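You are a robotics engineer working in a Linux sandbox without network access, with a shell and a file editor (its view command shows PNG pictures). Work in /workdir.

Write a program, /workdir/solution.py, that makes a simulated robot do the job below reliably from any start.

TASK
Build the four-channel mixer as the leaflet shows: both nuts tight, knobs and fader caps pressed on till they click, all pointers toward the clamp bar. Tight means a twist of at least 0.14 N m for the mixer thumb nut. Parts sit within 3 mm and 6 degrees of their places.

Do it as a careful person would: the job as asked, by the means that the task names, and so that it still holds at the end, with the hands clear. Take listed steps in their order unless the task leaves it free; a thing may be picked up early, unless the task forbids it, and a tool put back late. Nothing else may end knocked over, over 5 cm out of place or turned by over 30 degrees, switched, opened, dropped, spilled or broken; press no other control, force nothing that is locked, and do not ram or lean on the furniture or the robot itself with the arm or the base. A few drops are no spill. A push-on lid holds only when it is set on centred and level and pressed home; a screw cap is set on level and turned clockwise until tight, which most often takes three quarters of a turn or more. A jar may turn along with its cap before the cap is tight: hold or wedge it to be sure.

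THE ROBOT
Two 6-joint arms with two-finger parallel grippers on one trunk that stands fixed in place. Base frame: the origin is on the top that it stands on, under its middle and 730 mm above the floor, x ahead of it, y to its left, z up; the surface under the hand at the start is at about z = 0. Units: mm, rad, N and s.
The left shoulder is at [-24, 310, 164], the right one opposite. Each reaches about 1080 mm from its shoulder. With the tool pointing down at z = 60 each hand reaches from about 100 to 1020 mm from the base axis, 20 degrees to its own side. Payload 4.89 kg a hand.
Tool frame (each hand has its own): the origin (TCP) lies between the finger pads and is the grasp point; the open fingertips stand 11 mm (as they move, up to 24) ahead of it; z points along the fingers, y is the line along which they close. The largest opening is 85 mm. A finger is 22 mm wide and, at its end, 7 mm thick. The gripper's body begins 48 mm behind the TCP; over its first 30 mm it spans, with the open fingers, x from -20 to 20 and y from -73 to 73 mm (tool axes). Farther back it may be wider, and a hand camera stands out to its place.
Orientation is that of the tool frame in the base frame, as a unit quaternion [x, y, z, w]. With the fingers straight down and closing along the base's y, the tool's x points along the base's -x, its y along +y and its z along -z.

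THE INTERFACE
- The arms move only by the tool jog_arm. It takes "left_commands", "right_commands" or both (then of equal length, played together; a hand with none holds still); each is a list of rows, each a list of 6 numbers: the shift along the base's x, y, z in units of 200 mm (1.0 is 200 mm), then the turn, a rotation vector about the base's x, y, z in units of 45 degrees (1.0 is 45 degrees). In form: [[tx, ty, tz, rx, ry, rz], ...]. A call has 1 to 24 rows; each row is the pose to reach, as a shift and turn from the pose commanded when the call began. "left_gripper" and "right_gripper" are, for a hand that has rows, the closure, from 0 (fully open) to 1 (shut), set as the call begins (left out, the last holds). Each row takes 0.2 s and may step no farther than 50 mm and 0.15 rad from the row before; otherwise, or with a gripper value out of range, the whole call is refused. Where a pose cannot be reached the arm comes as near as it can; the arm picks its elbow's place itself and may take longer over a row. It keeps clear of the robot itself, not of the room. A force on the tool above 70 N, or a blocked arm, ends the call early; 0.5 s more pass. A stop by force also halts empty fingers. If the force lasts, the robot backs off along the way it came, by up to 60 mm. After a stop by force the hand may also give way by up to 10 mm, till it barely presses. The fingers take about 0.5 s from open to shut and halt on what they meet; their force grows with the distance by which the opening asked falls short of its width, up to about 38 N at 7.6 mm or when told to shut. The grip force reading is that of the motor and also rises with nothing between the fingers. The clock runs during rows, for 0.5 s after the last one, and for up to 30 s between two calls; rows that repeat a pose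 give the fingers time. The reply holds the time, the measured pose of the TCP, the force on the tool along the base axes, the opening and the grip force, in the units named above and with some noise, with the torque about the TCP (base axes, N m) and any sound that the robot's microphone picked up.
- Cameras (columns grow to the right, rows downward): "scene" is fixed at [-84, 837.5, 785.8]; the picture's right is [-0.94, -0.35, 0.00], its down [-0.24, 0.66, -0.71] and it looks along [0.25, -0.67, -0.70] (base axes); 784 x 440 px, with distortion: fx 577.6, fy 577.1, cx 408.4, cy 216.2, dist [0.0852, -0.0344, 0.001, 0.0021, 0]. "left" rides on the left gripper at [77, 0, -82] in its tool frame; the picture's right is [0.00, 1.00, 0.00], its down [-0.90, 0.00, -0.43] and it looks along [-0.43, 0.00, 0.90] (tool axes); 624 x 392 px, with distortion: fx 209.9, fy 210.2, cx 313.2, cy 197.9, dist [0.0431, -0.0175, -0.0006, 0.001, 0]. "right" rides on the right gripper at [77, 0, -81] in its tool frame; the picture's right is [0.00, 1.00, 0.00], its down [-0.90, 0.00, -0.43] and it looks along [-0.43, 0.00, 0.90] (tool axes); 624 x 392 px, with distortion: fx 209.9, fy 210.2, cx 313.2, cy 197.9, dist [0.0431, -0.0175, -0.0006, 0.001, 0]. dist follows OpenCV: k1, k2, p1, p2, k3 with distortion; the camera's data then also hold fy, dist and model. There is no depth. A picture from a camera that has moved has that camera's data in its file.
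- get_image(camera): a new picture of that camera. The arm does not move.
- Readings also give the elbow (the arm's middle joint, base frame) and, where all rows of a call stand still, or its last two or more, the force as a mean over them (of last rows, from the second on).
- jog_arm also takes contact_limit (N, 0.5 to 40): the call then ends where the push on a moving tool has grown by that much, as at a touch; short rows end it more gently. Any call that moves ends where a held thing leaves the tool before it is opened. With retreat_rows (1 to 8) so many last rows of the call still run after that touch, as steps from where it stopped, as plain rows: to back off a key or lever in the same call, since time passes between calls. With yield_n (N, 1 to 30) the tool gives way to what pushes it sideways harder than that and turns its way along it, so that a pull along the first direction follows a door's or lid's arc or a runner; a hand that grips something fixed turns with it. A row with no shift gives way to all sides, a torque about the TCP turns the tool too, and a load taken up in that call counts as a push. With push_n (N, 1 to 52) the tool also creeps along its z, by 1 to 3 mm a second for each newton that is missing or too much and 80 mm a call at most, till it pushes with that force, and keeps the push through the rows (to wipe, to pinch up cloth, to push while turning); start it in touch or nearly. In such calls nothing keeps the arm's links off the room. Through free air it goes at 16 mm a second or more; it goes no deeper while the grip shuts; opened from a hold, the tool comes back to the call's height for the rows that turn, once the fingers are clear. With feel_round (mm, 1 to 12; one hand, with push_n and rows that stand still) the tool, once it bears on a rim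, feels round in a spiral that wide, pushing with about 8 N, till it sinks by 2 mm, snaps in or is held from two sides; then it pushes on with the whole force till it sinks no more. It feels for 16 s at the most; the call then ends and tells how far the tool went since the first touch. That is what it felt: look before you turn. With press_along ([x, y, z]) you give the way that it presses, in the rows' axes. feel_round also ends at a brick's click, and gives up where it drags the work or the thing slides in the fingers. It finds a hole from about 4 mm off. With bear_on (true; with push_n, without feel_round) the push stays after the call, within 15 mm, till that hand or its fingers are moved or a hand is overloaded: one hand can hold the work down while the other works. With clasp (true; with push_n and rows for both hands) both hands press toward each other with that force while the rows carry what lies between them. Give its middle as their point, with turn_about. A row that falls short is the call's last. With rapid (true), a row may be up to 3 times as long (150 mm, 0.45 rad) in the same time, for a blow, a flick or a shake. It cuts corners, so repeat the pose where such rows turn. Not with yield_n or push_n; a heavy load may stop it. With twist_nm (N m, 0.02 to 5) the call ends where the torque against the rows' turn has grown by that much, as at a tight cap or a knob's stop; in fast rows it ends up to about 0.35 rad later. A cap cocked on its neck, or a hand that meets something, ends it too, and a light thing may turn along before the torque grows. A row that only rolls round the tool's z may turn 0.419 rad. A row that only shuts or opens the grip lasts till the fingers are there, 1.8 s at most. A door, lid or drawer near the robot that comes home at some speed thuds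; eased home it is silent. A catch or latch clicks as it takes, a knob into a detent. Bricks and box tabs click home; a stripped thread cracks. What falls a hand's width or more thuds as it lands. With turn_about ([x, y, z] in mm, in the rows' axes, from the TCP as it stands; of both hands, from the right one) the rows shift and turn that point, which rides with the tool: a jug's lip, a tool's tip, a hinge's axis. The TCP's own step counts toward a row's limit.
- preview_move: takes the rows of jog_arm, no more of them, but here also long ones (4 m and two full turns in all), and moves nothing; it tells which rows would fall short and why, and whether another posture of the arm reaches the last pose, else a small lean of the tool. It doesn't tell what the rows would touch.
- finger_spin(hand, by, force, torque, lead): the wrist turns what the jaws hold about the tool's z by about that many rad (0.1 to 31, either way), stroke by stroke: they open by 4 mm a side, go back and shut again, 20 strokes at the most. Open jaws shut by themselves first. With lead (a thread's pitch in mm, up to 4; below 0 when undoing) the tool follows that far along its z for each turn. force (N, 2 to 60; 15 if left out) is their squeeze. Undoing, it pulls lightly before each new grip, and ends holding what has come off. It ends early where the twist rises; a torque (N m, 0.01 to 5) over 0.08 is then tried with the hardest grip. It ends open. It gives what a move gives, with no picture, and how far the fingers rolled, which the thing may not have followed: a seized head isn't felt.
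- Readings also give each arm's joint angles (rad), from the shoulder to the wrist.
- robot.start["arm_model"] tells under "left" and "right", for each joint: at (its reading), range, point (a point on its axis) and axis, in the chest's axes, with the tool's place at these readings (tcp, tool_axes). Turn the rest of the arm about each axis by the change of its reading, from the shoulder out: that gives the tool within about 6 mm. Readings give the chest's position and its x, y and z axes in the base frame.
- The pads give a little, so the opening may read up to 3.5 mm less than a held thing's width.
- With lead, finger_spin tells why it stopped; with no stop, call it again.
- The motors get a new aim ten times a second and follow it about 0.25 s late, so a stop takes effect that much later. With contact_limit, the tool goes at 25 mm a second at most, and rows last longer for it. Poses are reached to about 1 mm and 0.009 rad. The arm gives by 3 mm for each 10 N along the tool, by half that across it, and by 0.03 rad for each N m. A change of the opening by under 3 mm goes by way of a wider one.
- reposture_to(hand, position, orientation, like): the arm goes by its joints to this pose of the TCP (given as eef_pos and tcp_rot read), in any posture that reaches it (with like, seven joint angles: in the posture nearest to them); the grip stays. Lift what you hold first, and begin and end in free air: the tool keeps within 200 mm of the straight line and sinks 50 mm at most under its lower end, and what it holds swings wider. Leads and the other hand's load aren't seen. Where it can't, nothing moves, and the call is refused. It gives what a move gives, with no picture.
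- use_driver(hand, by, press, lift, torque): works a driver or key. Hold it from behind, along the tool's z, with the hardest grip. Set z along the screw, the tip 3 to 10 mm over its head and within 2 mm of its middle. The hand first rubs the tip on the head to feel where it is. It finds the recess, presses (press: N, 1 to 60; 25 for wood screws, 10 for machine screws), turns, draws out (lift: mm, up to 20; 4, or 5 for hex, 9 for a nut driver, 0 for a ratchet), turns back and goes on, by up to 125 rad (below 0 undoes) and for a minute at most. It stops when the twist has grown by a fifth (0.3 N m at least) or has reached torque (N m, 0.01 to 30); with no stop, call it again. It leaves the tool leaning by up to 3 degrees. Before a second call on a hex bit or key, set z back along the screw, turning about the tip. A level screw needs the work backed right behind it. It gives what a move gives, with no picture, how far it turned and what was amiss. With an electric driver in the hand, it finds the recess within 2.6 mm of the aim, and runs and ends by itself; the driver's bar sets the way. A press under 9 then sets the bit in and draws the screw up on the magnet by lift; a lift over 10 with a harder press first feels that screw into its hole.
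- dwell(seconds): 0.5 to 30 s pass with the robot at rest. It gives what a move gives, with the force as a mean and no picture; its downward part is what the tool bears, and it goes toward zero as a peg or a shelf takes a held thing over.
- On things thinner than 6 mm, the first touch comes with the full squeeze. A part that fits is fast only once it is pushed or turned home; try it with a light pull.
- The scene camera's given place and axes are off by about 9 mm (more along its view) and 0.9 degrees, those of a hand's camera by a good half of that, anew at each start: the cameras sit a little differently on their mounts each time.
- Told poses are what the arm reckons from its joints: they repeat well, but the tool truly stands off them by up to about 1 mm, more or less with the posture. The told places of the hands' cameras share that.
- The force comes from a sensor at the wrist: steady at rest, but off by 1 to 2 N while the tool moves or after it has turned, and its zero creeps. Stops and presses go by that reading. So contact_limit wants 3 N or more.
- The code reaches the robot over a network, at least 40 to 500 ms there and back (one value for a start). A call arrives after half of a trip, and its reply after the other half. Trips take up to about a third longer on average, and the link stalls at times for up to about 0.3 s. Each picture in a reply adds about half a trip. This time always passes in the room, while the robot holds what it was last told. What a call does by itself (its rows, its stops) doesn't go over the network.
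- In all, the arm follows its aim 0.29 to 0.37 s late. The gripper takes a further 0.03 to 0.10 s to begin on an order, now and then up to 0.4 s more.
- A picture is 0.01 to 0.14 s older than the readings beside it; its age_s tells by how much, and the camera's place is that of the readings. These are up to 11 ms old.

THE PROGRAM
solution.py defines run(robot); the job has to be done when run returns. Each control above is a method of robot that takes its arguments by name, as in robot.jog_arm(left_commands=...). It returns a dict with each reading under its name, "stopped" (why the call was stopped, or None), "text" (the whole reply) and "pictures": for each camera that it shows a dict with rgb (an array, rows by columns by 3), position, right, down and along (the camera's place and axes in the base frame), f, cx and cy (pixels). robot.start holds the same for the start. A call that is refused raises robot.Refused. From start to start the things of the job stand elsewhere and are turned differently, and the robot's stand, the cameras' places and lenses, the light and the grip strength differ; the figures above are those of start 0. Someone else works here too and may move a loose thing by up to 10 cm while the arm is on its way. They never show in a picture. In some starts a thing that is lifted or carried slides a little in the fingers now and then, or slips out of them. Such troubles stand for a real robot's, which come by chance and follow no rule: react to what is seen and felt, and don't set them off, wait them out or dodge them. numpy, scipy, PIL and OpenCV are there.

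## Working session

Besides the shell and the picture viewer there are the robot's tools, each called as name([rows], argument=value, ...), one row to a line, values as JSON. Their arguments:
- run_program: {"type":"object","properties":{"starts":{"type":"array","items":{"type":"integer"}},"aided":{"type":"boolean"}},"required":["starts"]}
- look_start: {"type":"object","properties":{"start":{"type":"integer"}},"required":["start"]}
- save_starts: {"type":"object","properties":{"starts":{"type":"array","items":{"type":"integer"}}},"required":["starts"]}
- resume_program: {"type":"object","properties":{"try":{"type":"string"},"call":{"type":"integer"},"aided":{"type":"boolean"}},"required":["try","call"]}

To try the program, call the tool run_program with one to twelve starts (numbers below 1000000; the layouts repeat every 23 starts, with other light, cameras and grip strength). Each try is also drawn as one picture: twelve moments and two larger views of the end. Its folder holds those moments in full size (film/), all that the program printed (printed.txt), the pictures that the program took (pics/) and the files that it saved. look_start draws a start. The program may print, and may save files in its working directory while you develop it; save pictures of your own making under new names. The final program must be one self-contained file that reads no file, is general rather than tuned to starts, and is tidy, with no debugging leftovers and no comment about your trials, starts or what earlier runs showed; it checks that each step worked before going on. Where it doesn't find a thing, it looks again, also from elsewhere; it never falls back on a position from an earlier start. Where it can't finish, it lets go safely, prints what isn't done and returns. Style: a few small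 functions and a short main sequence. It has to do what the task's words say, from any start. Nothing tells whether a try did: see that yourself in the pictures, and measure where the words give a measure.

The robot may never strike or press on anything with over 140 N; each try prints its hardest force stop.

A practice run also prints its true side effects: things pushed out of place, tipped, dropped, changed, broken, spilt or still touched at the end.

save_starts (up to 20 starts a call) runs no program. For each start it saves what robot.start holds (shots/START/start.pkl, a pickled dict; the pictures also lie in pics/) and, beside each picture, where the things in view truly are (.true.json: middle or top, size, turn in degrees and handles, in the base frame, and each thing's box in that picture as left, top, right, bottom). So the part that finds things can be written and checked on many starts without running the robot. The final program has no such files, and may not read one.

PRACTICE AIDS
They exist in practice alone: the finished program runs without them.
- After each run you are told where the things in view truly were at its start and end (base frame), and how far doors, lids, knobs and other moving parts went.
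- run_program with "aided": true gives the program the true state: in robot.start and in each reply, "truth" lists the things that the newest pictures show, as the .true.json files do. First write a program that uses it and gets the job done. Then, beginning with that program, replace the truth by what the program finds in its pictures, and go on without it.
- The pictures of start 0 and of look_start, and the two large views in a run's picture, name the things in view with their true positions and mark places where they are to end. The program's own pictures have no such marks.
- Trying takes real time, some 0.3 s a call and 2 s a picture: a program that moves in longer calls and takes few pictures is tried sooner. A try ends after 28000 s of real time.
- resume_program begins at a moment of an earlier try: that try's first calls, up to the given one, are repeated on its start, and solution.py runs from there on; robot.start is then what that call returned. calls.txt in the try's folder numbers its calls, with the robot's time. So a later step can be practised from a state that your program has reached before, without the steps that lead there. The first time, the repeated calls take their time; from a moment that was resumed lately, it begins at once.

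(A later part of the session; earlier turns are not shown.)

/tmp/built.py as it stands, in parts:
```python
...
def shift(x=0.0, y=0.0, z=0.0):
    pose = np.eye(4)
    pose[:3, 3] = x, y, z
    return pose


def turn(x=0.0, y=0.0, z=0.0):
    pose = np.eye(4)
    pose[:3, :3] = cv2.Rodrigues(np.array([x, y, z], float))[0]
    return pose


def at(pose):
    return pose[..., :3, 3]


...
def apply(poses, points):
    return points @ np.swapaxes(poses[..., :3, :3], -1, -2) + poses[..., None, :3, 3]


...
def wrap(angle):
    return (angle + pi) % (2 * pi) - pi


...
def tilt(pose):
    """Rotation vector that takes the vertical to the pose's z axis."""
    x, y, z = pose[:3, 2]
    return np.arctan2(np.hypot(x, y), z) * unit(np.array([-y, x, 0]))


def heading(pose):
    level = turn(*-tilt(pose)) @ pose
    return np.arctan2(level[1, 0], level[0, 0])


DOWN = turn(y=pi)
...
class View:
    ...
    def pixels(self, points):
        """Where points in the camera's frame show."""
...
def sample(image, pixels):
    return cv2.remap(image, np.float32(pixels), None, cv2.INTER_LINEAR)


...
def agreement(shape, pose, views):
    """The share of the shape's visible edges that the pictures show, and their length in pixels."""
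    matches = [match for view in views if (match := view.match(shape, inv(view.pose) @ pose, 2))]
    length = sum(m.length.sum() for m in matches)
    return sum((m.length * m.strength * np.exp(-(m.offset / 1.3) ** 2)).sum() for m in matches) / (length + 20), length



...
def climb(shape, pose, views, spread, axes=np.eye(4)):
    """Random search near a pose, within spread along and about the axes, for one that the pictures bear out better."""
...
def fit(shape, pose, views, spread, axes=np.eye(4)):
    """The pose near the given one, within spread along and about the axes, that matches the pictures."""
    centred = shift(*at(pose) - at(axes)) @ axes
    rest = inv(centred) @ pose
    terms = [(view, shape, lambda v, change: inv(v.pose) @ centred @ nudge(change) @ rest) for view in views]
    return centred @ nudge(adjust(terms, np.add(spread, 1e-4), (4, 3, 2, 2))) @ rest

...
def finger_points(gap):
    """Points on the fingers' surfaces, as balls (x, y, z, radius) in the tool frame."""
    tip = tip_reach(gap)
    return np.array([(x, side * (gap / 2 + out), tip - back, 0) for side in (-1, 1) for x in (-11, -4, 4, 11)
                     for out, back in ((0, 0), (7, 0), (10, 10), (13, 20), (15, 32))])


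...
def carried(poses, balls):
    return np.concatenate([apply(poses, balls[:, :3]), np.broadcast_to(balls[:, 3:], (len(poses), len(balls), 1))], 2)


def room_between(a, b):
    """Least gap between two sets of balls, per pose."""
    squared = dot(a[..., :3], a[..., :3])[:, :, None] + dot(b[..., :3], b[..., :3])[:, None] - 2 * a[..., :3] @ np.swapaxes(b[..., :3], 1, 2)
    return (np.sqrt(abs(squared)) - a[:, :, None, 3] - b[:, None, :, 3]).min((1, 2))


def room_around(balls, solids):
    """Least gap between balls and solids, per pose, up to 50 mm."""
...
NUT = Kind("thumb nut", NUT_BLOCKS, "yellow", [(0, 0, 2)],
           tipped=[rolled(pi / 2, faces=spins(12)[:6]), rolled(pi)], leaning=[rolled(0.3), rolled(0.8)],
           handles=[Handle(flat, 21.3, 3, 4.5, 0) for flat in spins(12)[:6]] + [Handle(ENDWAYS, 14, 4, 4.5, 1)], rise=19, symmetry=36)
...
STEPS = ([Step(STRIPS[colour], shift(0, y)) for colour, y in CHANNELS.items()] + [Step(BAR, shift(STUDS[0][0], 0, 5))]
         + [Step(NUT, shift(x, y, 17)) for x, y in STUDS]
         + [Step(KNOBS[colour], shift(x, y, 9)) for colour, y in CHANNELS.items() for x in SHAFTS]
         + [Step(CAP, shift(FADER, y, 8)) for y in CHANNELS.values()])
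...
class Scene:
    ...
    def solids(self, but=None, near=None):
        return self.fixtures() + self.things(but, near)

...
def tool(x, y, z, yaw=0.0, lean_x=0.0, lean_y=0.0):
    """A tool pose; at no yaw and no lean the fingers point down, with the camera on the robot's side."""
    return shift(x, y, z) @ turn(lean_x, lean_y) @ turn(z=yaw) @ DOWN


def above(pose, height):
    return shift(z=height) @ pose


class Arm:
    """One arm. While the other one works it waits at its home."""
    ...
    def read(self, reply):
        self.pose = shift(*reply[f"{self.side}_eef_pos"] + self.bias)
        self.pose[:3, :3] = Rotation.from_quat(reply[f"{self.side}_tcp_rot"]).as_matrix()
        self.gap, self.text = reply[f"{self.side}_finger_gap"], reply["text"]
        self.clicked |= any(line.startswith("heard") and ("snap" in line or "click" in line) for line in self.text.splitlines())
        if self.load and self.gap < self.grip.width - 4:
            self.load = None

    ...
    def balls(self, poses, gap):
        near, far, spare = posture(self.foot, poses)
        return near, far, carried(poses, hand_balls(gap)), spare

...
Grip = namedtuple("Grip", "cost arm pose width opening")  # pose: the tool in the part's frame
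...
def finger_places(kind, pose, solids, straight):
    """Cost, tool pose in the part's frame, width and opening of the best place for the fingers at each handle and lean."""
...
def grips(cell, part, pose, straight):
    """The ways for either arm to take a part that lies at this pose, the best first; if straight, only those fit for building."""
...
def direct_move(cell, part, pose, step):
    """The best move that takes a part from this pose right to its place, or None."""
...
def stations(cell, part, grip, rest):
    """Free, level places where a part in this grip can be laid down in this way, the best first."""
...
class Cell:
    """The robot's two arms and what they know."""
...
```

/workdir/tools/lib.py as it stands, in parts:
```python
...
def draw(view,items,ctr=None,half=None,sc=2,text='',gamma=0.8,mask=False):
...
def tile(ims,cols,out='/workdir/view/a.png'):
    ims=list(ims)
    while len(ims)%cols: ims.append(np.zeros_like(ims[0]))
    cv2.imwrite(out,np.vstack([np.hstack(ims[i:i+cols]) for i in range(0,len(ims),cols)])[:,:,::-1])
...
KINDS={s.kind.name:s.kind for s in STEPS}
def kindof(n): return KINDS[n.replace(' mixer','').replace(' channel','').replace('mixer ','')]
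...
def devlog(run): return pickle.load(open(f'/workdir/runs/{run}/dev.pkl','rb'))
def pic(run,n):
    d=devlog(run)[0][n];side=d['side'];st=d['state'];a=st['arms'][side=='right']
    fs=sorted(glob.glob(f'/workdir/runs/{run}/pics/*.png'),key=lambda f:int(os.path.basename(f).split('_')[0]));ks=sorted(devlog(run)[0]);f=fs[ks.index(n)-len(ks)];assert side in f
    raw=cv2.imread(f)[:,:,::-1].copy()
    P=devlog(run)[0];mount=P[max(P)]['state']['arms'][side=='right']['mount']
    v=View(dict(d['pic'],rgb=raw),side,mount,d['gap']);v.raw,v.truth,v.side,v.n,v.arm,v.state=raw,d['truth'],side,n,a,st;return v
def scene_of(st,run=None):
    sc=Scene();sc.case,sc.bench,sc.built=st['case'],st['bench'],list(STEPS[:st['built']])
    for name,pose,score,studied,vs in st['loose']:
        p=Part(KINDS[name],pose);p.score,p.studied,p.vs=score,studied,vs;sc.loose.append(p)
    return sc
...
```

```bash
cd /workdir && for s in 21 7 8; do echo == $s; awk '/STEP/{k=($0~/knob/)} k' runs/019_start$s/log.txt | grep -E "STEP|measure_hold|sits_right|follow_case" | sed -e 's/   # //' -e 's/measure_hold True/MH/' -e 's/follow_case True/C/' -e 's/  */ /g'| awk '/STEP/{printf "\n%s %s: ", $3,$4; mh=""; next} /^MH/{mh=$0; c=""; next} /^C/{if(c=="")c=$4; next} {printf "%s case %s | %s", mh, c, $0}'; done
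```

```text
== 21

7 red: MH [ 0.36 0.25 22.94] [-0. -0. -0.] [321.0 -8.3 82.8 y1 t0] E(1.0 -0.3 -0.2 y-0.2 T0)  case 0.62 | sits_right OK E(0.9 -0.4 -0.1 y-0.4 T0) 
8 red: MH [-0.45 -0.01 22.94] [ 0. 0. -0.] [288.8 -9.2 82.7 y0 t0] E(-0.2 -0.2 -0.3 y-1.8 T0)  case 0.62 | sits_right OK E(0.8 -0.6 -0.0 y-2.3 T0) 
9 yellow: MH [ 0.14 0.23 22.94] [-0. -0. -0.] [322.1 -47.4 83.2 y1 t0] E(0.1 -0.4 0.2 y-2.4 T0)  case 0.62 | sits_right OK E(0.5 -0.4 -0.1 y-2.4 T0) 
10 yellow: MH [-1.04 -0.18 22.94] [-0. 0. 0.] [289.0 -46.8 83.3 y1 t0] E(0.0 -0.8 -0.7 y-2.2 T0)  case 0.73 | sits_right OK E(0.2 -0.4 -0.0 y-2.3 T0) 
11 green: MH [ 0.81 0.04 22.94] [-0. -0. -0.] [321.7 -84.7 83.3 y1 t0] E(0.7 -0.7 0.3 y-0.1 T0)  case 0.66 | sits_right OK E(0.6 -0.3 -0.1 y-0.3 T0) 
12 green: MH [-0.19 0.6 22.94] [ 0. 0. -0.] [290.0 -85.0 82.6 y1 t0] E(1.0 -1.0 -0.4 y-0.3 T0)  case 0.79 | sits_right FAILED E(0.7 -1.3 0.0 y-0.2 T0) 
13 blue: MH [-1.09 0.25 22.94] [-0. -0. -0.] [323.9 -122.9 82.2 y1 t0] E(0.9 -0.9 -0.8 y-0.2 T0)  case 0.73 | sits_right OK E(1.4 -0.7 -0.0 y-0.3 T0) 
14 blue: MH [-0.82 0.01 22.94] [ 0. 0. -0.] [288.9 -123.3 82.7 y1 t0] E(-0.1 -0.3 -0.3 y0.9 T0)  case 0.55 | sits_right OK E(0.1 -0.1 0.0 y0.6 T0) == 7

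7 red: MH [-0.18 0.05 22.94] [ 0. 0. -0.] [327.1 88.8 83.6 y-1 t0] E(0.1 -0.2 0.6 y-1.2 T0)  case -0.84 | sits_right OK E(1.3 -0.0 0.0 y-0.8 T0) 
8 red: MH [-0.28 0.03 22.94] [-0. 0. 0.] [294.0 91.2 82.5 y-1 t0] E(0.0 0.2 -0.5 y-0.7 T1)  case -0.86 | sits_right OK E(1.2 0.2 0.0 y-0.9 T0) 
9 yellow: MH [-0.98 0.18 22.94] [ 0. 0. -0.] [325.9 52.0 82.9 y-1 t0] E(-0.1 -0.0 -0.1 y-1.9 T1)  case -0.89 | sits_right OK E(0.6 0.7 0.0 y-1.9 T0) 
10 yellow: MH [-0.76 0.19 22.94] [ 0. -0. 0.] [294.9 52.5 82.7 y-1 t0] E(0.9 0.5 -0.3 y-2.8 T0)  case -0.81 | sits_right OK E(0.8 1.5 0.0 y-2.9 T0) 
11 green: MH [ 0.42 0.11 22.94] [-0. -0. -0.] [325.3 14.3 82.9 y-1 t1] E(1.3 0.3 0.9 y-0.6 T1)  case -1.00 | sits_right OK E(1.3 0.4 -0.0 y-0.9 T0) 
12 green: MH [-0.46 0.08 22.94] [-0. -0. -0.] [294.6 13.9 82.6 y-1 t0] E(0.6 0.9 0.6 y-2.0 T0)  case -0.84 | sits_right OK E(1.4 1.0 -0.0 y-2.8 T0) 
13 blue: MH [-0.13 0.14 22.94] [-0. -0. -0.] [326.0 -24.0 82.9 y-1 t0] E(1.0 1.0 -0.1 y0.8 T0)  case -0.90 | sits_right OK E(2.0 0.3 -0.1 y1.3 T0) 
14 blue: MH [-1.41 -0.03 22.94] [-0. 0. 0.] [291.9 -24.2 82.9 y-1 t0] E(-0.1 0.8 -0.1 y6.2 T0)  case -0.72 | sits_right OK E(1.4 0.9 -0.1 y5.2 T0) == 8

7 red: MH [-0.47 0.11 22.94] [ 0. 0. -0.] [323.7 -60.4 83.6 y-0 t1] E(-0.3 -0.4 0.6 y-0.4 T0)  case -0.18 | sits_right OK E(-0.3 0.4 0.0 y-1.1 T0) 
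8 red: MH [-0.36 -0.13 22.94] [-0. -0. -0.] [291.9 -60.3 82.3 y-0 t0] E(0.9 -0.3 -0.7 y0.7 T0)  case -0.24 | sits_right OK E(0.5 0.3 0.1 y0.9 T0) 
9 yellow: MH [-0.16 -0.14 22.94] [-0. -0. -0.] [325.5 -98.8 82.2 y-0 t0] E(0.5 0.2 0.2 y0.8 T0)  case -0.15 | sits_right OK E(0.3 -0.7 -0.0 y0.8 T0) 
10 yellow: MH [ 0.29 -0.27 22.94] [ 0. -0. 0.] [291.5 -99.0 82.5 y-0 t0] E(0.5 0.0 -0.5 y-1.4 T2)  case -0.15 | sits_right OK E(0.3 -0.7 0.0 y-1.2 T0) 
11 green: MH [-0.18 0.18 22.94] [ 0. -0. 0.] [324.7 -137.3 82.8 y-0 t0] E(0.7 0.7 -0.2 y3.9 T2)  case 0.00 | sits_right OK E(0.4 -0.1 -0.0 y3.0 T0) 
12 green: MH [ 0.56 -0.09 22.94] [-0. -0. -0.] [291.8 -135.9 82.4 y0 t0] E(-0.2 0.1 0.4 y-2.8 T0)  case -0.02 | sits_right OK E(0.3 0.6 -0.0 y-2.0 T0) 
13 blue: MH [ 0.72 -0.16 22.94] [-0. -0. -0.] [325.1 -174.5 82.7 y0 t0] E(0.1 -0.5 0.7 y-2.0 T1)  case -0.07 | sits_right OK E(0.8 -0.3 -0.1 y-2.0 T0) 
14 blue: MH [ 0.21 0.13 22.94] [-0. -0. -0.] [292.5 -174.4 83.5 y-0 t0] E(0.5 0.6 0.5 y-1.4 T0)  case 0.06 | sits_right OK E(0.5 0.0 -0.1 y-2.0 T0) 
```

```bash
cd /workdir && cat > tools/knobs.py <<'E'
exec(open('/workdir/tools/lib.py').read())
RUNS=[os.path.basename(d) for d in sorted(glob.glob('runs/01[6789]_*')+glob.glob('runs/0[2-9]*_*')) if os.path.exists(d+'/dev.pkl')]
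def nearest(truth,kind,p):
    tr=[t for t in truth if 'knob' in t['name'] and kindof(t['name']) is kind]
    t=min(tr,key=lambda t:norm(p-t['centre']),default=None)
    return t if t and norm(p-t['centre'])<8 else None
def held():
    for run in RUNS:
        P=devlog(run)[0];ks=sorted(P)
        for i,n in enumerate(ks):
            d=P[n];a=d['state']['arms'][d['side']=='right']
            if a['load'] and 'knob' in a['load']:
                v=pic(run,n);k=KINDS[a['load']];t=nearest(d['truth'],k,at(v.tool@a['hold']))
                if t and t['tilt']<20: yield run,n,ks[i-1],v,k,t
if __name__=='__main__':
  for run,n,pn,v,k,t in held():
    taken=inv(v.arm['grip'][0]);nom=v.tool@taken
    e0=np.degrees(wrap(heading(nom)-radians(t['yaw']+90)))
    sp=np.array([1.5,.5,0,0,0,.3])
    p=fit(k.shape,climb(k.sketch,nom,[v],sp,v.tool),[v],sp,v.tool)
    e1=np.degrees(wrap(heading(p)-radians(t['yaw']+90)))
    pv=devlog(run)[0][pn];pa=pv['state']['arms'][pv['side']=='right']
    pre=''
    if not pa['load']:
        m=[l for l in open(f'runs/{run}/log.txt').read().split(f'\n{pn} PIC')[1].split('\n')[:6] if '# review' in l]
        pre=re.findall(r'E\(.*? y(\S+)',m[0]) if m else ''
    print(run,n,k.name,'tilt %.0f'%np.degrees(norm(tilt(v.tool@DOWN))),'gap',v.gap,'pre',pre,'nominal %.1f vision %.1f'%(e0,e1),'T',t['tilt'],'s%.2f'%agreement(k.shape,p,[v])[0])
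E
python tools/knobs.py | grep "tilt [01] "
```

```text
Traceback (most recent call last):
  File "/workdir/tools/knobs.py", line 16, in <module>
    for run,n,pn,v,k,t in held():
                          ~~~~^^
  File "/workdir/tools/knobs.py", line 9, in held
    P=devlog(run)[0];ks=sorted(P)
      ~~~~~~^^^^^
  File "<string>", line 92, in devlog
EOFError: Ran out of input
```

```bash
cd /workdir && sed -i "s/if os.path.exists(d+'\/dev.pkl')\]/if os.path.exists(d+'\/dev.pkl') and os.path.getsize(d+'\/dev.pkl')]/" tools/knobs.py; python tools/knobs.py | grep "tilt [01] " | cut -d' ' -f1-3,7-
```

```text
Traceback (most recent call last):
  File "/workdir/tools/knobs.py", line 16, in <module>
    for run,n,pn,v,k,t in held():
                          ~~~~^^
  File "/workdir/tools/knobs.py", line 9, in held
    P=devlog(run)[0];ks=sorted(P)
      ~~~~~~^^^^^
  File "<string>", line 92, in devlog
EOFError: Ran out of input
```

```bash
cd /workdir && ls -la runs/*/dev.pkl; sed -i "s/01\[6789\]/01[89]/" tools/knobs.py;  python tools/knobs.py | grep "tilt [01] " | cut -d' ' -f1-3,7-
```

```text
-rw-r--r-- 1 agent agent 623054 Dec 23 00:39 runs/015_start12/dev.pkl
-rw-r--r-- 1 agent agent 105410 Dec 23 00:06 runs/015_start20/dev.pkl
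-rw-r--r-- 1 agent agent 167460 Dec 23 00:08 runs/015_start3/dev.pkl
-rw-r--r-- 1 agent agent 274956 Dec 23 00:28 runs/015_start7/dev.pkl
-rw-r--r-- 1 agent agent  65552 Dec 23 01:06 runs/017_start0/dev.pkl
-rw-r--r-- 1 agent agent  65548 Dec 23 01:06 runs/017_start16/dev.pkl
-rw-r--r-- 1 agent agent  65548 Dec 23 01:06 runs/017_start21/dev.pkl
-rw-r--r-- 1 agent agent  65552 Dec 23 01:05 runs/017_start7/dev.pkl
-rw-r--r-- 1 agent agent 483722 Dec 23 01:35 runs/018_start0/dev.pkl
-rw-r--r-- 1 agent agent 500586 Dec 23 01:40 runs/018_start16/dev.pkl
-rw-r--r-- 1 agent agent 228175 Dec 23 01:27 runs/018_start21/dev.pkl
-rw-r--r-- 1 agent agent 819099 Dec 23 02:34 runs/018_start7/dev.pkl
-rw-r--r-- 1 agent agent 447460 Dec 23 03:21 runs/019_start21/dev.pkl
-rw-r--r-- 1 agent agent 244285 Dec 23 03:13 runs/019_start6/dev.pkl
-rw-r--r-- 1 agent agent 424132 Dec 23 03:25 runs/019_start7/dev.pkl
-rw-r--r-- 1 agent agent 448851 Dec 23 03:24 runs/019_start8/dev.pkl
018_start0 231 red gap 15.2 pre ['-2.7'] nominal 0.9 vision 3.3 T 0 s0.65
018_start0 245 red gap 15.2 pre ['0.9'] nominal 0.9 vision -0.7 T 1 s0.63
018_start0 258 yellow gap 15.2 pre ['0.6'] nominal -0.6 vision -0.1 T 0 s0.62
018_start0 272 yellow gap 15.2 pre ['-4.2'] nominal 1.0 vision 0.8 T 0 s0.58
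018_start0 296 green gap 15.2 pre ['-1.4'] nominal 1.0 vision -3.1 T 0 s0.61
018_start0 309 green gap 15.6 pre ['-2.8'] nominal -1.3 vision -2.2 T 0 s0.66
018_start0 320 green gap 15.2 pre ['-2.2'] nominal 1.0 vision -2.7 T 1 s0.59
018_start0 333 blue gap 15.2 pre ['0.8'] nominal -1.1 vision -2.6 T 0 s0.67
018_start0 344 blue gap 15.2 pre ['-2.6'] nominal -0.6 vision -2.7 T 0 s0.63
018_start0 388 blue gap 15.2 pre ['-3.4'] nominal -0.1 vision 1.8 T 1 s0.63
018_start16 264 red gap 15.1 pre ['-1.0'] nominal 1.5 vision 4.0 T 1 s0.64
018_start16 291 red gap 15.1 pre ['-1.1'] nominal 0.9 vision -2.0 T 1 s0.54
018_start16 315 yellow gap 15.1 pre ['0.9'] nominal -0.7 vision 1.1 T 1 s0.58
018_start16 332 yellow gap 15.1 pre ['2.3'] nominal -1.1 vision 0.4 T 0 s0.61
018_start16 347 green gap 15.1 pre ['0.9'] nominal 1.2 vision -1.1 T 0 s0.61
018_start16 360 green gap 15.1 pre ['-1.9'] nominal -2.7 vision -4.3 T 0 s0.65
018_start16 371 green gap 15.1 pre ['-4.3'] nominal -0.3 vision -0.9 T 1 s0.58
018_start16 396 blue gap 15.1 pre ['-0.5'] nominal -0.6 vision -1.7 T 1 s0.58
018_start16 420 blue gap 15.1 pre ['0.6'] nominal -0.1 vision -0.4 T 0 s0.59
019_start21 231 red gap 15.2 pre ['4.2'] nominal -0.2 vision -1.4 T 0 s0.55
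019_start21 245 red gap 15.2 pre ['-0.4'] nominal -1.8 vision 1.3 T 0 s0.64
019_start21 258 yellow gap 15.2 pre ['-0.3'] nominal -2.4 vision -2.4 T 0 s0.58
019_start21 282 yellow gap 15.2 pre ['1.0'] nominal -2.2 vision -0.5 T 0 s0.58
019_start21 306 green gap 15.2 pre ['0.9'] nominal -0.1 vision -0.1 T 0 s0.58
019_start21 319 green gap 15.2 pre ['1.8'] nominal -0.3 vision 3.5 T 0 s0.51
019_start21 332 blue gap 15.2 pre ['0.4'] nominal -0.2 vision -3.6 T 0 s0.55
019_start21 360 blue gap 15.2 pre ['-3.8'] nominal 0.9 vision 0.1 T 0 s0.64
019_start7 225 red gap 15.1 pre ['2.1'] nominal -1.2 vision -0.3 T 0 s0.68
019_start7 245 red gap 15.1 pre ['-0.9'] nominal -1.8 vision 0.5 T 0 s0.69
019_start7 256 red gap 15.1 pre ['-1.8'] nominal -0.7 vision -0.6 T 1 s0.64
019_start7 281 yellow gap 15.1 pre ['1.1'] nominal -1.9 vision -1.0 T 1 s0.60
019_start7 295 yellow gap 15.1 pre ['0.0'] nominal -2.8 vision 0.0 T 0 s0.65
019_start7 320 green gap 15.1 pre ['-1.2'] nominal -0.6 vision -0.5 T 1 s0.66
019_start7 334 green gap 15.1 pre ['-1.9'] nominal -2.0 vision 0.2 T 0 s0.62
019_start7 347 blue gap 15.1 pre ['0.0'] nominal 0.8 vision -0.6 T 0 s0.68
019_start7 362 blue gap 15.1 pre ['0.0'] nominal 6.2 vision 0.1 T 0 s0.65
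019_start8 231 red gap 15.2 pre ['0.0'] nominal -0.4 vision 1.8 T 0 s0.66
019_start8 255 red gap 15.2 pre ['0.2'] nominal 0.7 vision -0.3 T 0 s0.53
019_start8 268 yellow gap 15.2 pre ['1.6'] nominal 0.8 vision 0.1 T 0 s0.58
019_start8 292 yellow gap 15.2 pre ['-0.0'] nominal -1.4 vision 1.1 T 2 s0.52
019_start8 316 green gap 15.5 pre ['-0.1'] nominal 3.9 vision 1.7 T 2 s0.57
019_start8 330 green gap 15.2 pre ['-0.0'] nominal -2.8 vision -1.2 T 0 s0.53
019_start8 343 blue gap 15.2 pre ['1.0'] nominal -2.0 vision -0.4 T 1 s0.58
019_start8 368 blue gap 15.2 pre ['2.0'] nominal -1.4 vision -0.7 T 0 s0.54
```

```bash
cd /workdir && cat > /tmp/a.py <<'E'
__name__='x'
exec(open('/workdir/tools/knobs.py').read())
rows=[];D=[]
for run,n,pn,v,k,t in held():
    taken=inv(v.arm['grip'][0]);nom=v.tool@taken
    e0=np.degrees(wrap(heading(nom)-radians(t['yaw']+90)))
    sp=np.array([1.5,.5,0,0,0,.3])
    p=fit(k.shape,climb(k.sketch,nom,[v],sp,v.tool),[v],sp,v.tool)
    e1=np.degrees(wrap(heading(p)-radians(t['yaw']+90)))
    if norm(tilt(v.tool@DOWN))<0.05:
        rows.append((round(np.degrees(np.arctan2(taken[1,0],taken[0,0]))),k.name[:6],run,n,round(e0,1),round(e1,1)));D.append((v,k,p,rows[-1]))
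for r in sorted(rows): print(*r)
D.sort(key=lambda d:d[3])
tile([draw(v,[],at(p),18,5,text='%d %.0f %.0f'%(r[0],r[4],r[5])) for v,k,p,r in D],9)
E
python /tmp/a.py
```

```text
-158 blue k 018_start16 420 -0.1 -0.4
-158 blue k 019_start8 368 -1.4 -0.7
-158 green  019_start21 306 -0.1 -0.1
-158 green  019_start8 316 3.9 1.7
-158 red kn 019_start21 231 -0.2 -1.4
-158 yellow 019_start21 258 -2.4 -2.4
-158 yellow 019_start7 295 -2.8 0.0
-23 blue k 019_start21 360 0.9 0.1
-23 blue k 019_start7 362 6.2 0.1
-23 red kn 018_start0 231 0.9 3.3
-23 red kn 018_start16 264 1.5 4.0
-23 yellow 018_start0 272 1.0 0.8
-23 yellow 019_start7 281 -1.9 -1.0
23 blue k 018_start0 388 -0.1 1.8
23 red kn 019_start21 245 -1.8 1.3
23 red kn 019_start7 225 -1.2 -0.3
23 red kn 019_start7 245 -1.8 0.5
23 red kn 019_start7 256 -0.7 -0.6
23 red kn 019_start8 231 -0.4 1.8
23 yellow 018_start16 315 -0.7 1.1
23 yellow 018_start16 332 -1.1 0.4
23 yellow 019_start21 282 -2.2 -0.5
68 blue k 018_start0 333 -1.1 -2.6
68 green  019_start21 319 -0.3 3.5
68 red kn 018_start0 245 0.9 -0.7
113 green  018_start16 360 -2.7 -4.3
158 blue k 018_start0 344 -0.6 -2.7
158 blue k 018_start16 396 -0.6 -1.7
158 blue k 019_start21 332 -0.2 -3.6
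158 blue k 019_start7 347 0.8 -0.6
158 blue k 019_start8 343 -2.0 -0.4
158 green  018_start0 296 1.0 -3.1
158 green  018_start0 309 -1.3 -2.2
158 green  018_start0 320 1.0 -2.7
158 green  018_start16 347 1.2 -1.1
158 green  018_start16 371 -0.3 -0.9
158 green  019_start7 320 -0.6 -0.5
158 green  019_start7 334 -2.0 0.2
158 green  019_start8 330 -2.8 -1.2
158 red kn 018_start16 291 0.9 -2.0
158 red kn 019_start8 255 0.7 -0.3
158 yellow 018_start0 258 -0.6 -0.1
158 yellow 019_start8 268 0.8 0.1
158 yellow 019_start8 292 -1.4 1.1
```

View /workdir/view/a.png

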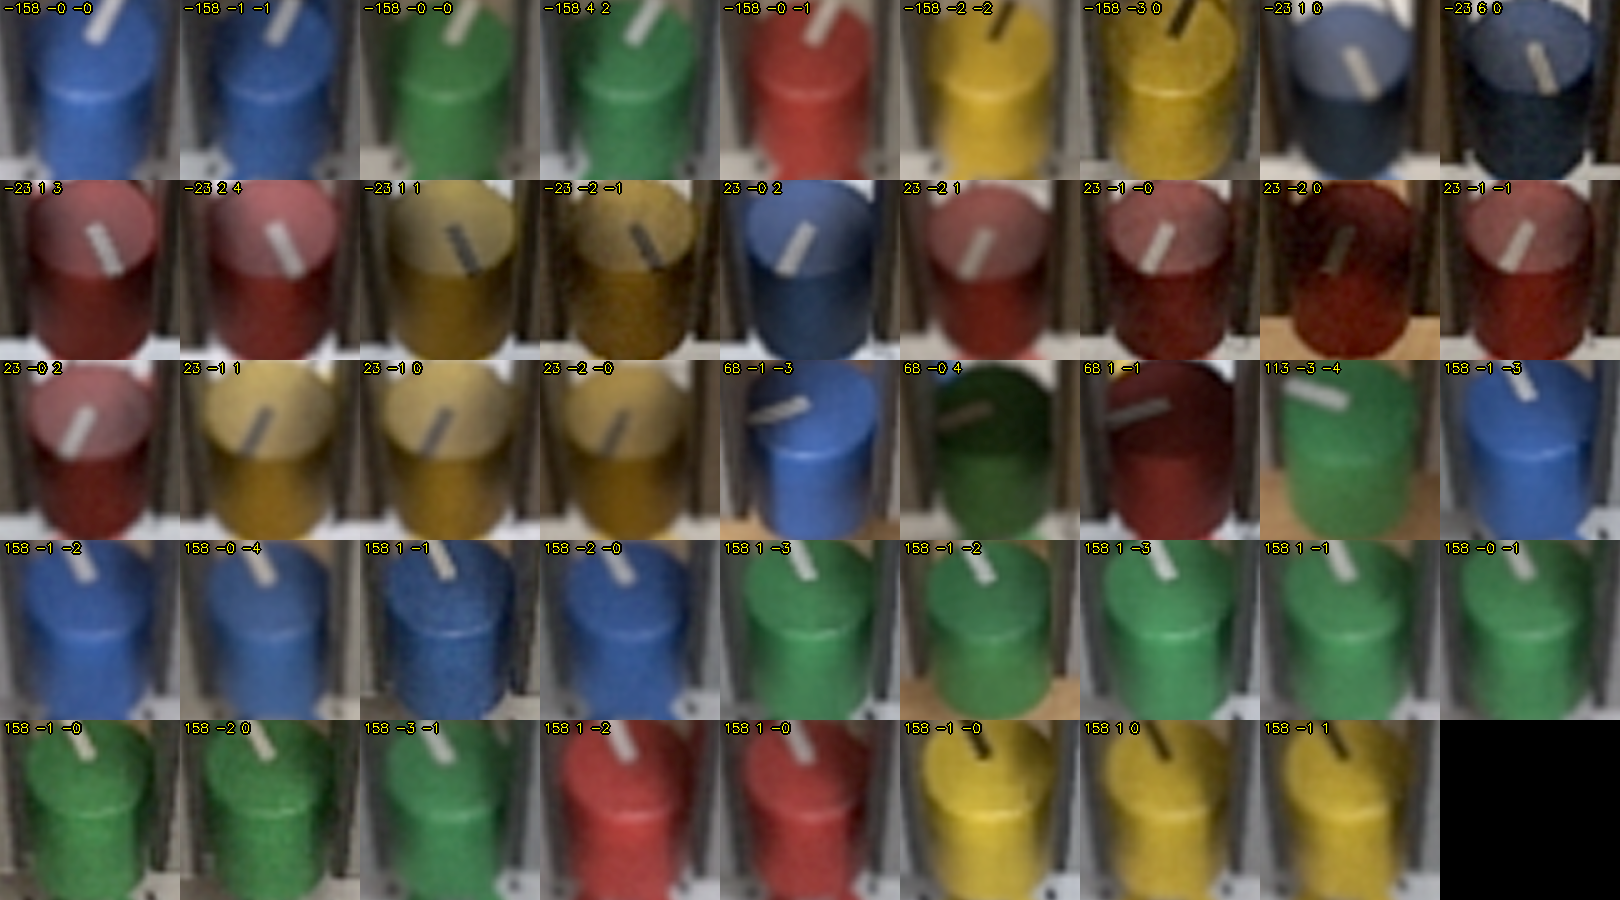

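```bash
cd /workdir && cat > /tmp/a.py <<'E'
__name__='x'
exec(open('/workdir/tools/knobs.py').read())
D=[]
for run,n,pn,v,k,t in held():
    taken=inv(v.arm['grip'][0]);nom=v.tool@taken
    sp=np.array([1.5,.5,0,0,0,.3])
    p=fit(k.shape,climb(k.sketch,nom,[v],sp,v.tool),[v],sp,v.tool)
    if norm(tilt(v.tool@DOWN))<0.05: D.append((v,k,p,nom,radians(t['yaw']+90),round(np.degrees(np.arctan2(taken[1,0],taken[0,0])))))
def pointer(view,pose,x0,x1,w,pw):
    xs,ys=np.linspace(x0,x1,12),np.linspace(-w,w,23)
    grid=np.dstack([*np.meshgrid(xs,ys),np.full((23,12),8.7)])
    for _ in range(4):
        patch=sample(view.rgb,view.pixels(apply(inv(view.pose)@pose,grid)))
        patch=patch-np.linspace(patch[0],patch[-1],23)
        ink=np.maximum(patch@patch.sum((0,1)),0)**pw
        slope,off=np.polyfit(xs,ys@ink/ink.sum(0),1)
        pose=pose@shift(y=off)@turn(z=slope)
    return pose
E0=np.degrees([wrap(heading(nom)-y) for v,k,p,nom,y,h in D]);E1=np.degrees([wrap(heading(p)-y) for v,k,p,nom,y,h in D]);H=np.array([d[-1] for d in D])
print('nom',E0.mean(),E0.std(),'vis',E1.mean(),E1.std(),'avg',(E0+E1).std()/2)
for x0,x1 in((1,6),(1.5,6),(0.7,6.5),(1.2,6.7),(1.2,7.2),(1,5.5)):
  for w in(2,2.6):
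    for pw in(1,2):
      E=np.degrees([wrap(heading(pointer(v,p,x0,x1,w,pw))-y) for v,k,p,nom,y,h in D])
      print(x0,x1,w,pw,'%.2f %.2f %.1f'%(E.mean(),E.std(),abs(E).max()),np.array([E[H==h].mean() for h in(-158,-23,23,68,158)]),'avg3 %.2f %.1f'%((E+E0+E1).std()/3,abs(E+E0+E1).max()/3),'avg2 %.2f'%((E+E1).std()/2))
E
python /tmp/a.py
```

```text
nom -0.30673335850121763 1.6919202319073465 vis -0.3738765865623901 1.7624298938082787 avg 1.3504118742020563
1 6 2 1 0.08 1.03 3.9 [ 0.43 -0.27  0.61  0.71 -0.25] avg3 1.09 2.6 avg2 1.22
1 6 2 2 0.09 0.96 3.3 [ 0.5  -0.25  0.59  0.51 -0.23] avg3 1.07 2.6 avg2 1.19
1 6 2.6 1 0.15 1.24 4.5 [ 0.33 -0.06  0.85  0.92 -0.25] avg3 1.13 2.7 avg2 1.29
1 6 2.6 2 0.10 1.02 3.4 [ 0.41 -0.21  0.67  0.65 -0.24] avg3 1.08 2.6 avg2 1.21
1.5 6 2 1 0.11 1.10 4.7 [ 0.05 -0.03  0.45  0.86 -0.08] avg3 1.11 2.7 avg2 1.25
1.5 6 2 2 0.10 1.02 4.1 [ 0.1  -0.05  0.43  0.55 -0.07] avg3 1.09 2.6 avg2 1.22
1.5 6 2.6 1 0.17 1.27 4.7 [-0.    0.11  0.64  1.03 -0.06] avg3 1.15 2.9 avg2 1.30
1.5 6 2.6 2 0.12 1.08 4.2 [ 0.07 -0.02  0.51  0.76 -0.07] avg3 1.10 2.7 avg2 1.23
0.7 6.5 2 1 0.07 1.02 3.2 [ 0.72 -0.4   0.74  0.6  -0.37] avg3 1.08 2.7 avg2 1.21
0.7 6.5 2 2 0.08 1.00 3.2 [ 0.78 -0.43  0.72  0.5  -0.34] avg3 1.07 2.7 avg2 1.20
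0.7 6.5 2.6 1 0.07 1.14 4.4 [ 0.54 -0.18  0.98  0.11 -0.41] avg3 1.09 2.7 avg2 1.23
0.7 6.5 2.6 2 0.07 1.00 2.8 [ 0.67 -0.33  0.81  0.3  -0.37] avg3 1.07 2.7 avg2 1.19
1.2 6.7 2 1 0.08 0.96 3.2 [ 0.4  -0.12  0.58  0.49 -0.26] avg3 1.07 2.6 avg2 1.20
1.2 6.7 2 2 0.08 0.95 3.3 [ 0.45 -0.19  0.55  0.41 -0.23] avg3 1.07 2.5 avg2 1.19
1.2 6.7 2.6 1 0.06 1.01 3.7 [ 0.28  0.1   0.73 -0.29 -0.25] avg3 1.08 2.7 avg2 1.18
1.2 6.7 2.6 2 0.05 0.91 2.7 [ 0.38 -0.1   0.63 -0.17 -0.24] avg3 1.05 2.6 avg2 1.16
1.2 7.2 2 1 -0.05 0.92 2.8 [ 0.59 -0.16  0.64 -0.83 -0.41] avg3 1.06 2.7 avg2 1.16
1.2 7.2 2 2 -0.02 0.92 2.6 [ 0.7  -0.24  0.62 -0.7  -0.38] avg3 1.05 2.6 avg2 1.16
1.2 7.2 2.6 1 -0.11 1.16 3.1 [ 0.53  0.07  0.79 -2.36 -0.45] avg3 1.07 2.8 avg2 1.17
1.2 7.2 2.6 2 -0.11 1.03 2.4 [ 0.66 -0.19  0.69 -2.06 -0.41] avg3 1.04 2.6 avg2 1.13
1 5.5 2 1 0.05 1.07 3.9 [ 0.56 -0.38  0.68  0.55 -0.35] avg3 1.09 2.7 avg2 1.22
1 5.5 2 2 0.07 1.00 3.5 [ 0.58 -0.31  0.66  0.43 -0.3 ] avg3 1.08 2.6 avg2 1.19
1 5.5 2.6 1 0.13 1.33 4.9 [ 0.5  -0.19  0.97  0.85 -0.37] avg3 1.14 2.7 avg2 1.32
1 5.5 2.6 2 0.09 1.08 3.4 [ 0.56 -0.25  0.75  0.66 -0.34] avg3 1.10 2.7 avg2 1.23
```

```bash
cd /workdir && cat tools/pl.py; cat >> tools/lib.py <<'E'
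def cell_of(st):
    cell=Cell.__new__(Cell);cell.scene=scene_of(st);cell.failures=[];cell.arms=[]
    for p in cell.scene.loose: p.rest=min([r for r in p.kind.rests if len(r.turns)],key=lambda r:abs(r.turns[:,2,:3]-p.pose[2,:3]).sum(1).min())
    for d in st['arms']:
        a=Arm.__new__(Arm);vars(a).update(d);a.scene=cell.scene;cell.arms.append(a)
        if a.load: a.load=KINDS[a.load]
        if a.grip: a.grip=Grip(0,a,*a.grip)
    cell.arms[0].other,cell.arms[1].other=cell.arms[::-1];return cell
def why(arm,pose,gap,solids):
    poses=pose[None];near,far,hand,spare=arm.balls(poses,gap);links=np.concatenate([near[:,6:],far],1);tips=carried(poses,finger_points(gap));other=np.concatenate(arm.other.balls(arm.other.home[None],50)[:3],1)
    return dict(zip('tips joint hand links self other'.split(),np.round(np.ravel([room_around(tips,solids)-1.2,spare,room_around(hand,solids)-4,room_around(links,solids)-8,room_between(np.concatenate([hand,tips[:,1:40:5]],1),near)-28,room_between(np.concatenate([links,hand],1),other)-32])).astype(int).tolist()))
E
cat > /tmp/a.py <<'E'
exec(open('/workdir/tools/lib.py').read())
cell=cell_of(devlog('019_start6')[0][222]['state']);sc=cell.scene
part=[p for p in sc.loose if p.kind is NUT][0];print(part.pose,cell.arms[1].foot)
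t=time.time();F=list(finger_places(NUT,part.pose,sc.solids(part,at(part.pose)),False));print(len(F),time.time()-t)
for c,pl,w,o in sorted(F,key=lambda f:f[0])[:30]:
    T=part.pose@pl;print(round(c,1),w,T[:3,2],T[:3,1],[min(why(a,T@turn(z=k),o,sc.solids(part)).items(),key=lambda kv:kv[1]) for a in cell.arms for k in(0,pi)])
G=grips(cell,part,part.pose,False);print(len(G),time.time()-t)
for g in G[:12]: print(round(g.cost,1),g.arm.side,g.width,(part.pose@g.pose)[:3,2],g.pose[2,:3],[len(stations(cell,part,g,r)) for r in NUT.rests[:3]])
E
python /tmp/a.py
```

```text
exec(open('/workdir/tools/fake.py').read().split("VERB=")[0])
def mkcell(n,built=0):
  case,bench,parts=pickle.load(open(f'/workdir/dev/sc0/scene{n}.pkl','rb'));R=Fake(n);cell=Cell(R);sc=cell.scene;sc.case,sc.bench=case,bench
  sc.loose=[Part(KINDS[k],p,None,[],s) for k,p,s in parts];sc.built=STEPS[:built]
  sc.loose=[p for p in sc.loose if any(s.kind is p.kind for s in STEPS[built:])]
  for a in cell.arms: a.home=a.aim=tool(330, at(sc.bench)[1] + 400 * np.sign(a.foot[1]), 250)
  return cell
[[  -0.05    0.67   -0.74  182.09]
 [  -1.     -0.08    0.   -418.25]
 [  -0.06    0.74    0.67    9.57]
 [   0.      0.      0.      1.  ]] [  60.  -420.2  164. ]
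39 1.4015066623687744
0.3 21.3 [ 0.89 -0.02 -0.46] [0.05 1.   0.06] [('other', -77), ('other', -77), ('self', -112), ('self', -112)]
0.3 21.3 [ 0.74 -0.   -0.67] [0.05 1.   0.06] [('other', -109), ('other', -109), ('self', -132), ('self', -132)]
0.3 21.3 [ 0.05  0.05 -1.  ] [0.05 1.   0.06] [('other', -73), ('other', -67), ('self', -114), ('self', -114)]
0.3 21.3 [-0.21  0.07 -0.98] [0.05 1.   0.06] [('other', -70), ('other', -35), ('self', -79), ('links', -67)]
0.3 21.3 [-0.45  0.07 -0.89] [0.05 1.   0.06] [('other', -61), ('other', -61), ('self', -41), ('joint', 2)]
0.3 21.3 [-0.67  0.08 -0.74] [0.05 1.   0.06] [('other', -36), ('other', -36), ('self', 1), ('tips', 2)]
0.7 21.3 [ 0.54  0.02 -0.84] [0.05 1.   0.06] [('other', -111), ('other', -111), ('joint', -156), ('joint', -156)]
0.9 21.3 [ 0.31  0.04 -0.95] [0.05 1.   0.06] [('other', -81), ('other', -81), ('joint', -136), ('joint', -136)]
1.0 21.3 [-0.67 -0.07 -0.74] [-0.05  1.   -0.05] [('other', -27), ('other', -17), ('self', 0), ('tips', 1)]
1.1 21.3 [ 0.73 -0.15 -0.67] [ 0.16  0.99 -0.04] [('other', -97), ('other', -97), ('self', -125), ('self', -125)]
1.1 21.3 [ 0.13  0.4  -0.91] [0.38 0.82 0.42] [('other', -71), ('joint', -66), ('self', -105), ('self', -105)]
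1.3 21.3 [ 0.34 -0.22 -0.92] [-0.29  0.9  -0.32] [('other', -102), ('other', -102), ('joint', -104), ('joint', -104)]
1.3 21.3 [ 0.1  -0.31 -0.95] [-0.29  0.9  -0.32] [('other', -91), ('other', -91), ('self', -96), ('self', -96)]
1.4 21.3 [ 0.87 -0.17 -0.46] [ 0.18  0.98 -0.01] [('hand', -72), ('other', -79), ('self', -115), ('self', -115)]
1.4 21.3 [-0.46 -0.08 -0.89] [-0.02  1.   -0.08] [('other', -53), ('other', -48), ('self', -40), ('joint', -1)]
1.4 21.3 [ 0.56 -0.11 -0.82] [-0.29  0.9  -0.32] [('other', -118), ('other', -118), ('joint', -132), ('joint', -132)]
1.4 21.3 [-0.15 -0.37 -0.91] [-0.29  0.9  -0.32] [('other', -88), ('other', -66), ('self', -66), ('joint', -56)]
1.4 21.3 [-0.39 -0.42 -0.82] [-0.29  0.9  -0.32] [('other', -78), ('other', -34), ('self', -32), ('tips', 0)]
1.5 21.3 [-0.21 -0.08 -0.97] [ 0.02  1.   -0.09] [('other', -81), ('other', -40), ('self', -79), ('joint', -46)]
1.5 21.3 [-0.19 -0.24 -0.95] [-0.26  0.95 -0.18] [('other', -78), ('other', -49), ('self', -66), ('joint', -54)]
1.6 21.3 [-0.84  0.07 -0.54] [0.05 1.   0.06] [('joint', -50), ('joint', -50), ('tips', 1), ('hand', -33)]
1.6 21.3 [ 0.04 -0.1  -0.99] [ 0.06  0.99 -0.09] [('other', -95), ('other', -95), ('self', -110), ('self', -110)]
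1.8 21.3 [ 0.08  0.27 -0.96] [0.39 0.88 0.28] [('other', -75), ('links', -46), ('self', -100), ('self', -100)]
1.8 21.3 [ 0.74  0.15 -0.65] [-0.06  0.99  0.16] [('other', -105), ('other', -105), ('self', -125), ('self', -125)]
1.8 21.3 [ 0.06  0.2  -0.98] [0.04 0.98 0.21] [('other', -70), ('links', -42), ('self', -105), ('self', -105)]
1.8 21.3 [-0.2   0.21 -0.96] [0.08 0.98 0.2 ] [('other', -58), ('other', -37), ('self', -72), ('self', -52)]
1.8 21.3 [-0.44  0.22 -0.87] [0.12 0.97 0.19] [('other', -51), ('other', -51), ('self', -38), ('self', -3)]
1.8 21.3 [-0.65  0.23 -0.72] [0.15 0.97 0.17] [('joint', -67), ('joint', -67), ('tips', 1), ('tips', 1)]
1.8 21.3 [ 0.05 -0.17 -0.98] [-0.3   0.94 -0.18] [('other', -100), ('other', -100), ('self', -106), ('self', -106)]
1.8 21.3 [-0.43 -0.28 -0.86] [-0.23  0.95 -0.19] [('other', -63), ('other', -19), ('self', -34), ('joint', -3)]
8 3.866692066192627
2.3 right 21.3 [-0.67  0.08 -0.74] [-1. -0. -0.] [0, 34, 0]
2.9 right 21.3 [-0.67  0.08 -0.74] [ 1.  0. -0.] [0, 37, 0]
3.4 right 21.3 [-0.67 -0.07 -0.74] [-1. -0. -0.] [0, 33, 0]
3.8 right 21.3 [-0.84  0.07 -0.54] [0.97 0.   0.26] [0, 40, 0]
4.3 right 21.3 [-0.65  0.23 -0.72] [-1. -0. -0.] [0, 34, 0]
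4.6 right 21.3 [-0.65  0.23 -0.72] [ 1.  0. -0.] [0, 37, 0]
5.3 right 21.3 [-0.84 -0.08 -0.54] [0.97 0.04 0.26] [0, 34, 0]
5.5 right 21.3 [-0.82  0.22 -0.53] [ 0.97 -0.04  0.26] [0, 35, 0]
```

```bash
cd /workdir && cat > /tmp/a.py <<'E'
exec(open('/workdir/tools/lib.py').read())
cell=cell_of(devlog('019_start6')[0][222]['state']);sc=cell.scene
part=[p for p in sc.loose if p.kind is NUT][0]
G=grips(cell,part,part.pose,False);g=G[0]
for st in stations(cell,part,g,NUT.rests[1])[:1]:
    print(st.pose)
    for g2 in grips(cell,part,st.pose,False)[:40]:
        S=stations(cell,part,g2,NUT.rests[0])
        if S:
            print(g2.arm.side,g2.pose[2,:3],len(S),[(at(s.pose).round(),len(grips(cell,part,s.pose,True)),bool(direct_move(cell,part,s.pose,STEPS[6]))) for s in S[:2]]);last=S[0]
            break
for g in grips(cell,part,last.pose,True)[:1]:
  for yaw in np.arange(-3,3.1,.3):
    T=tool(*at(above(sc.case@STEPS[6].place@g.pose,1.5)),yaw);print(round(yaw,1),[why(a,T,27,sc.solids(part)) for a in cell.arms])
E
python /tmp/a.py
```

```text
[[   0.89   -0.      0.46  273.98]
 [   0.46    0.     -0.89 -257.05]
 [   0.      1.      0.     19.83]
 [   0.      0.      0.      1.  ]]
right [ 0.87  0.   -0.5 ] 13 [(array([ 266., -368.,   16.]), 0, False), (array([ 274., -390.,   16.]), 0, False)]
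```

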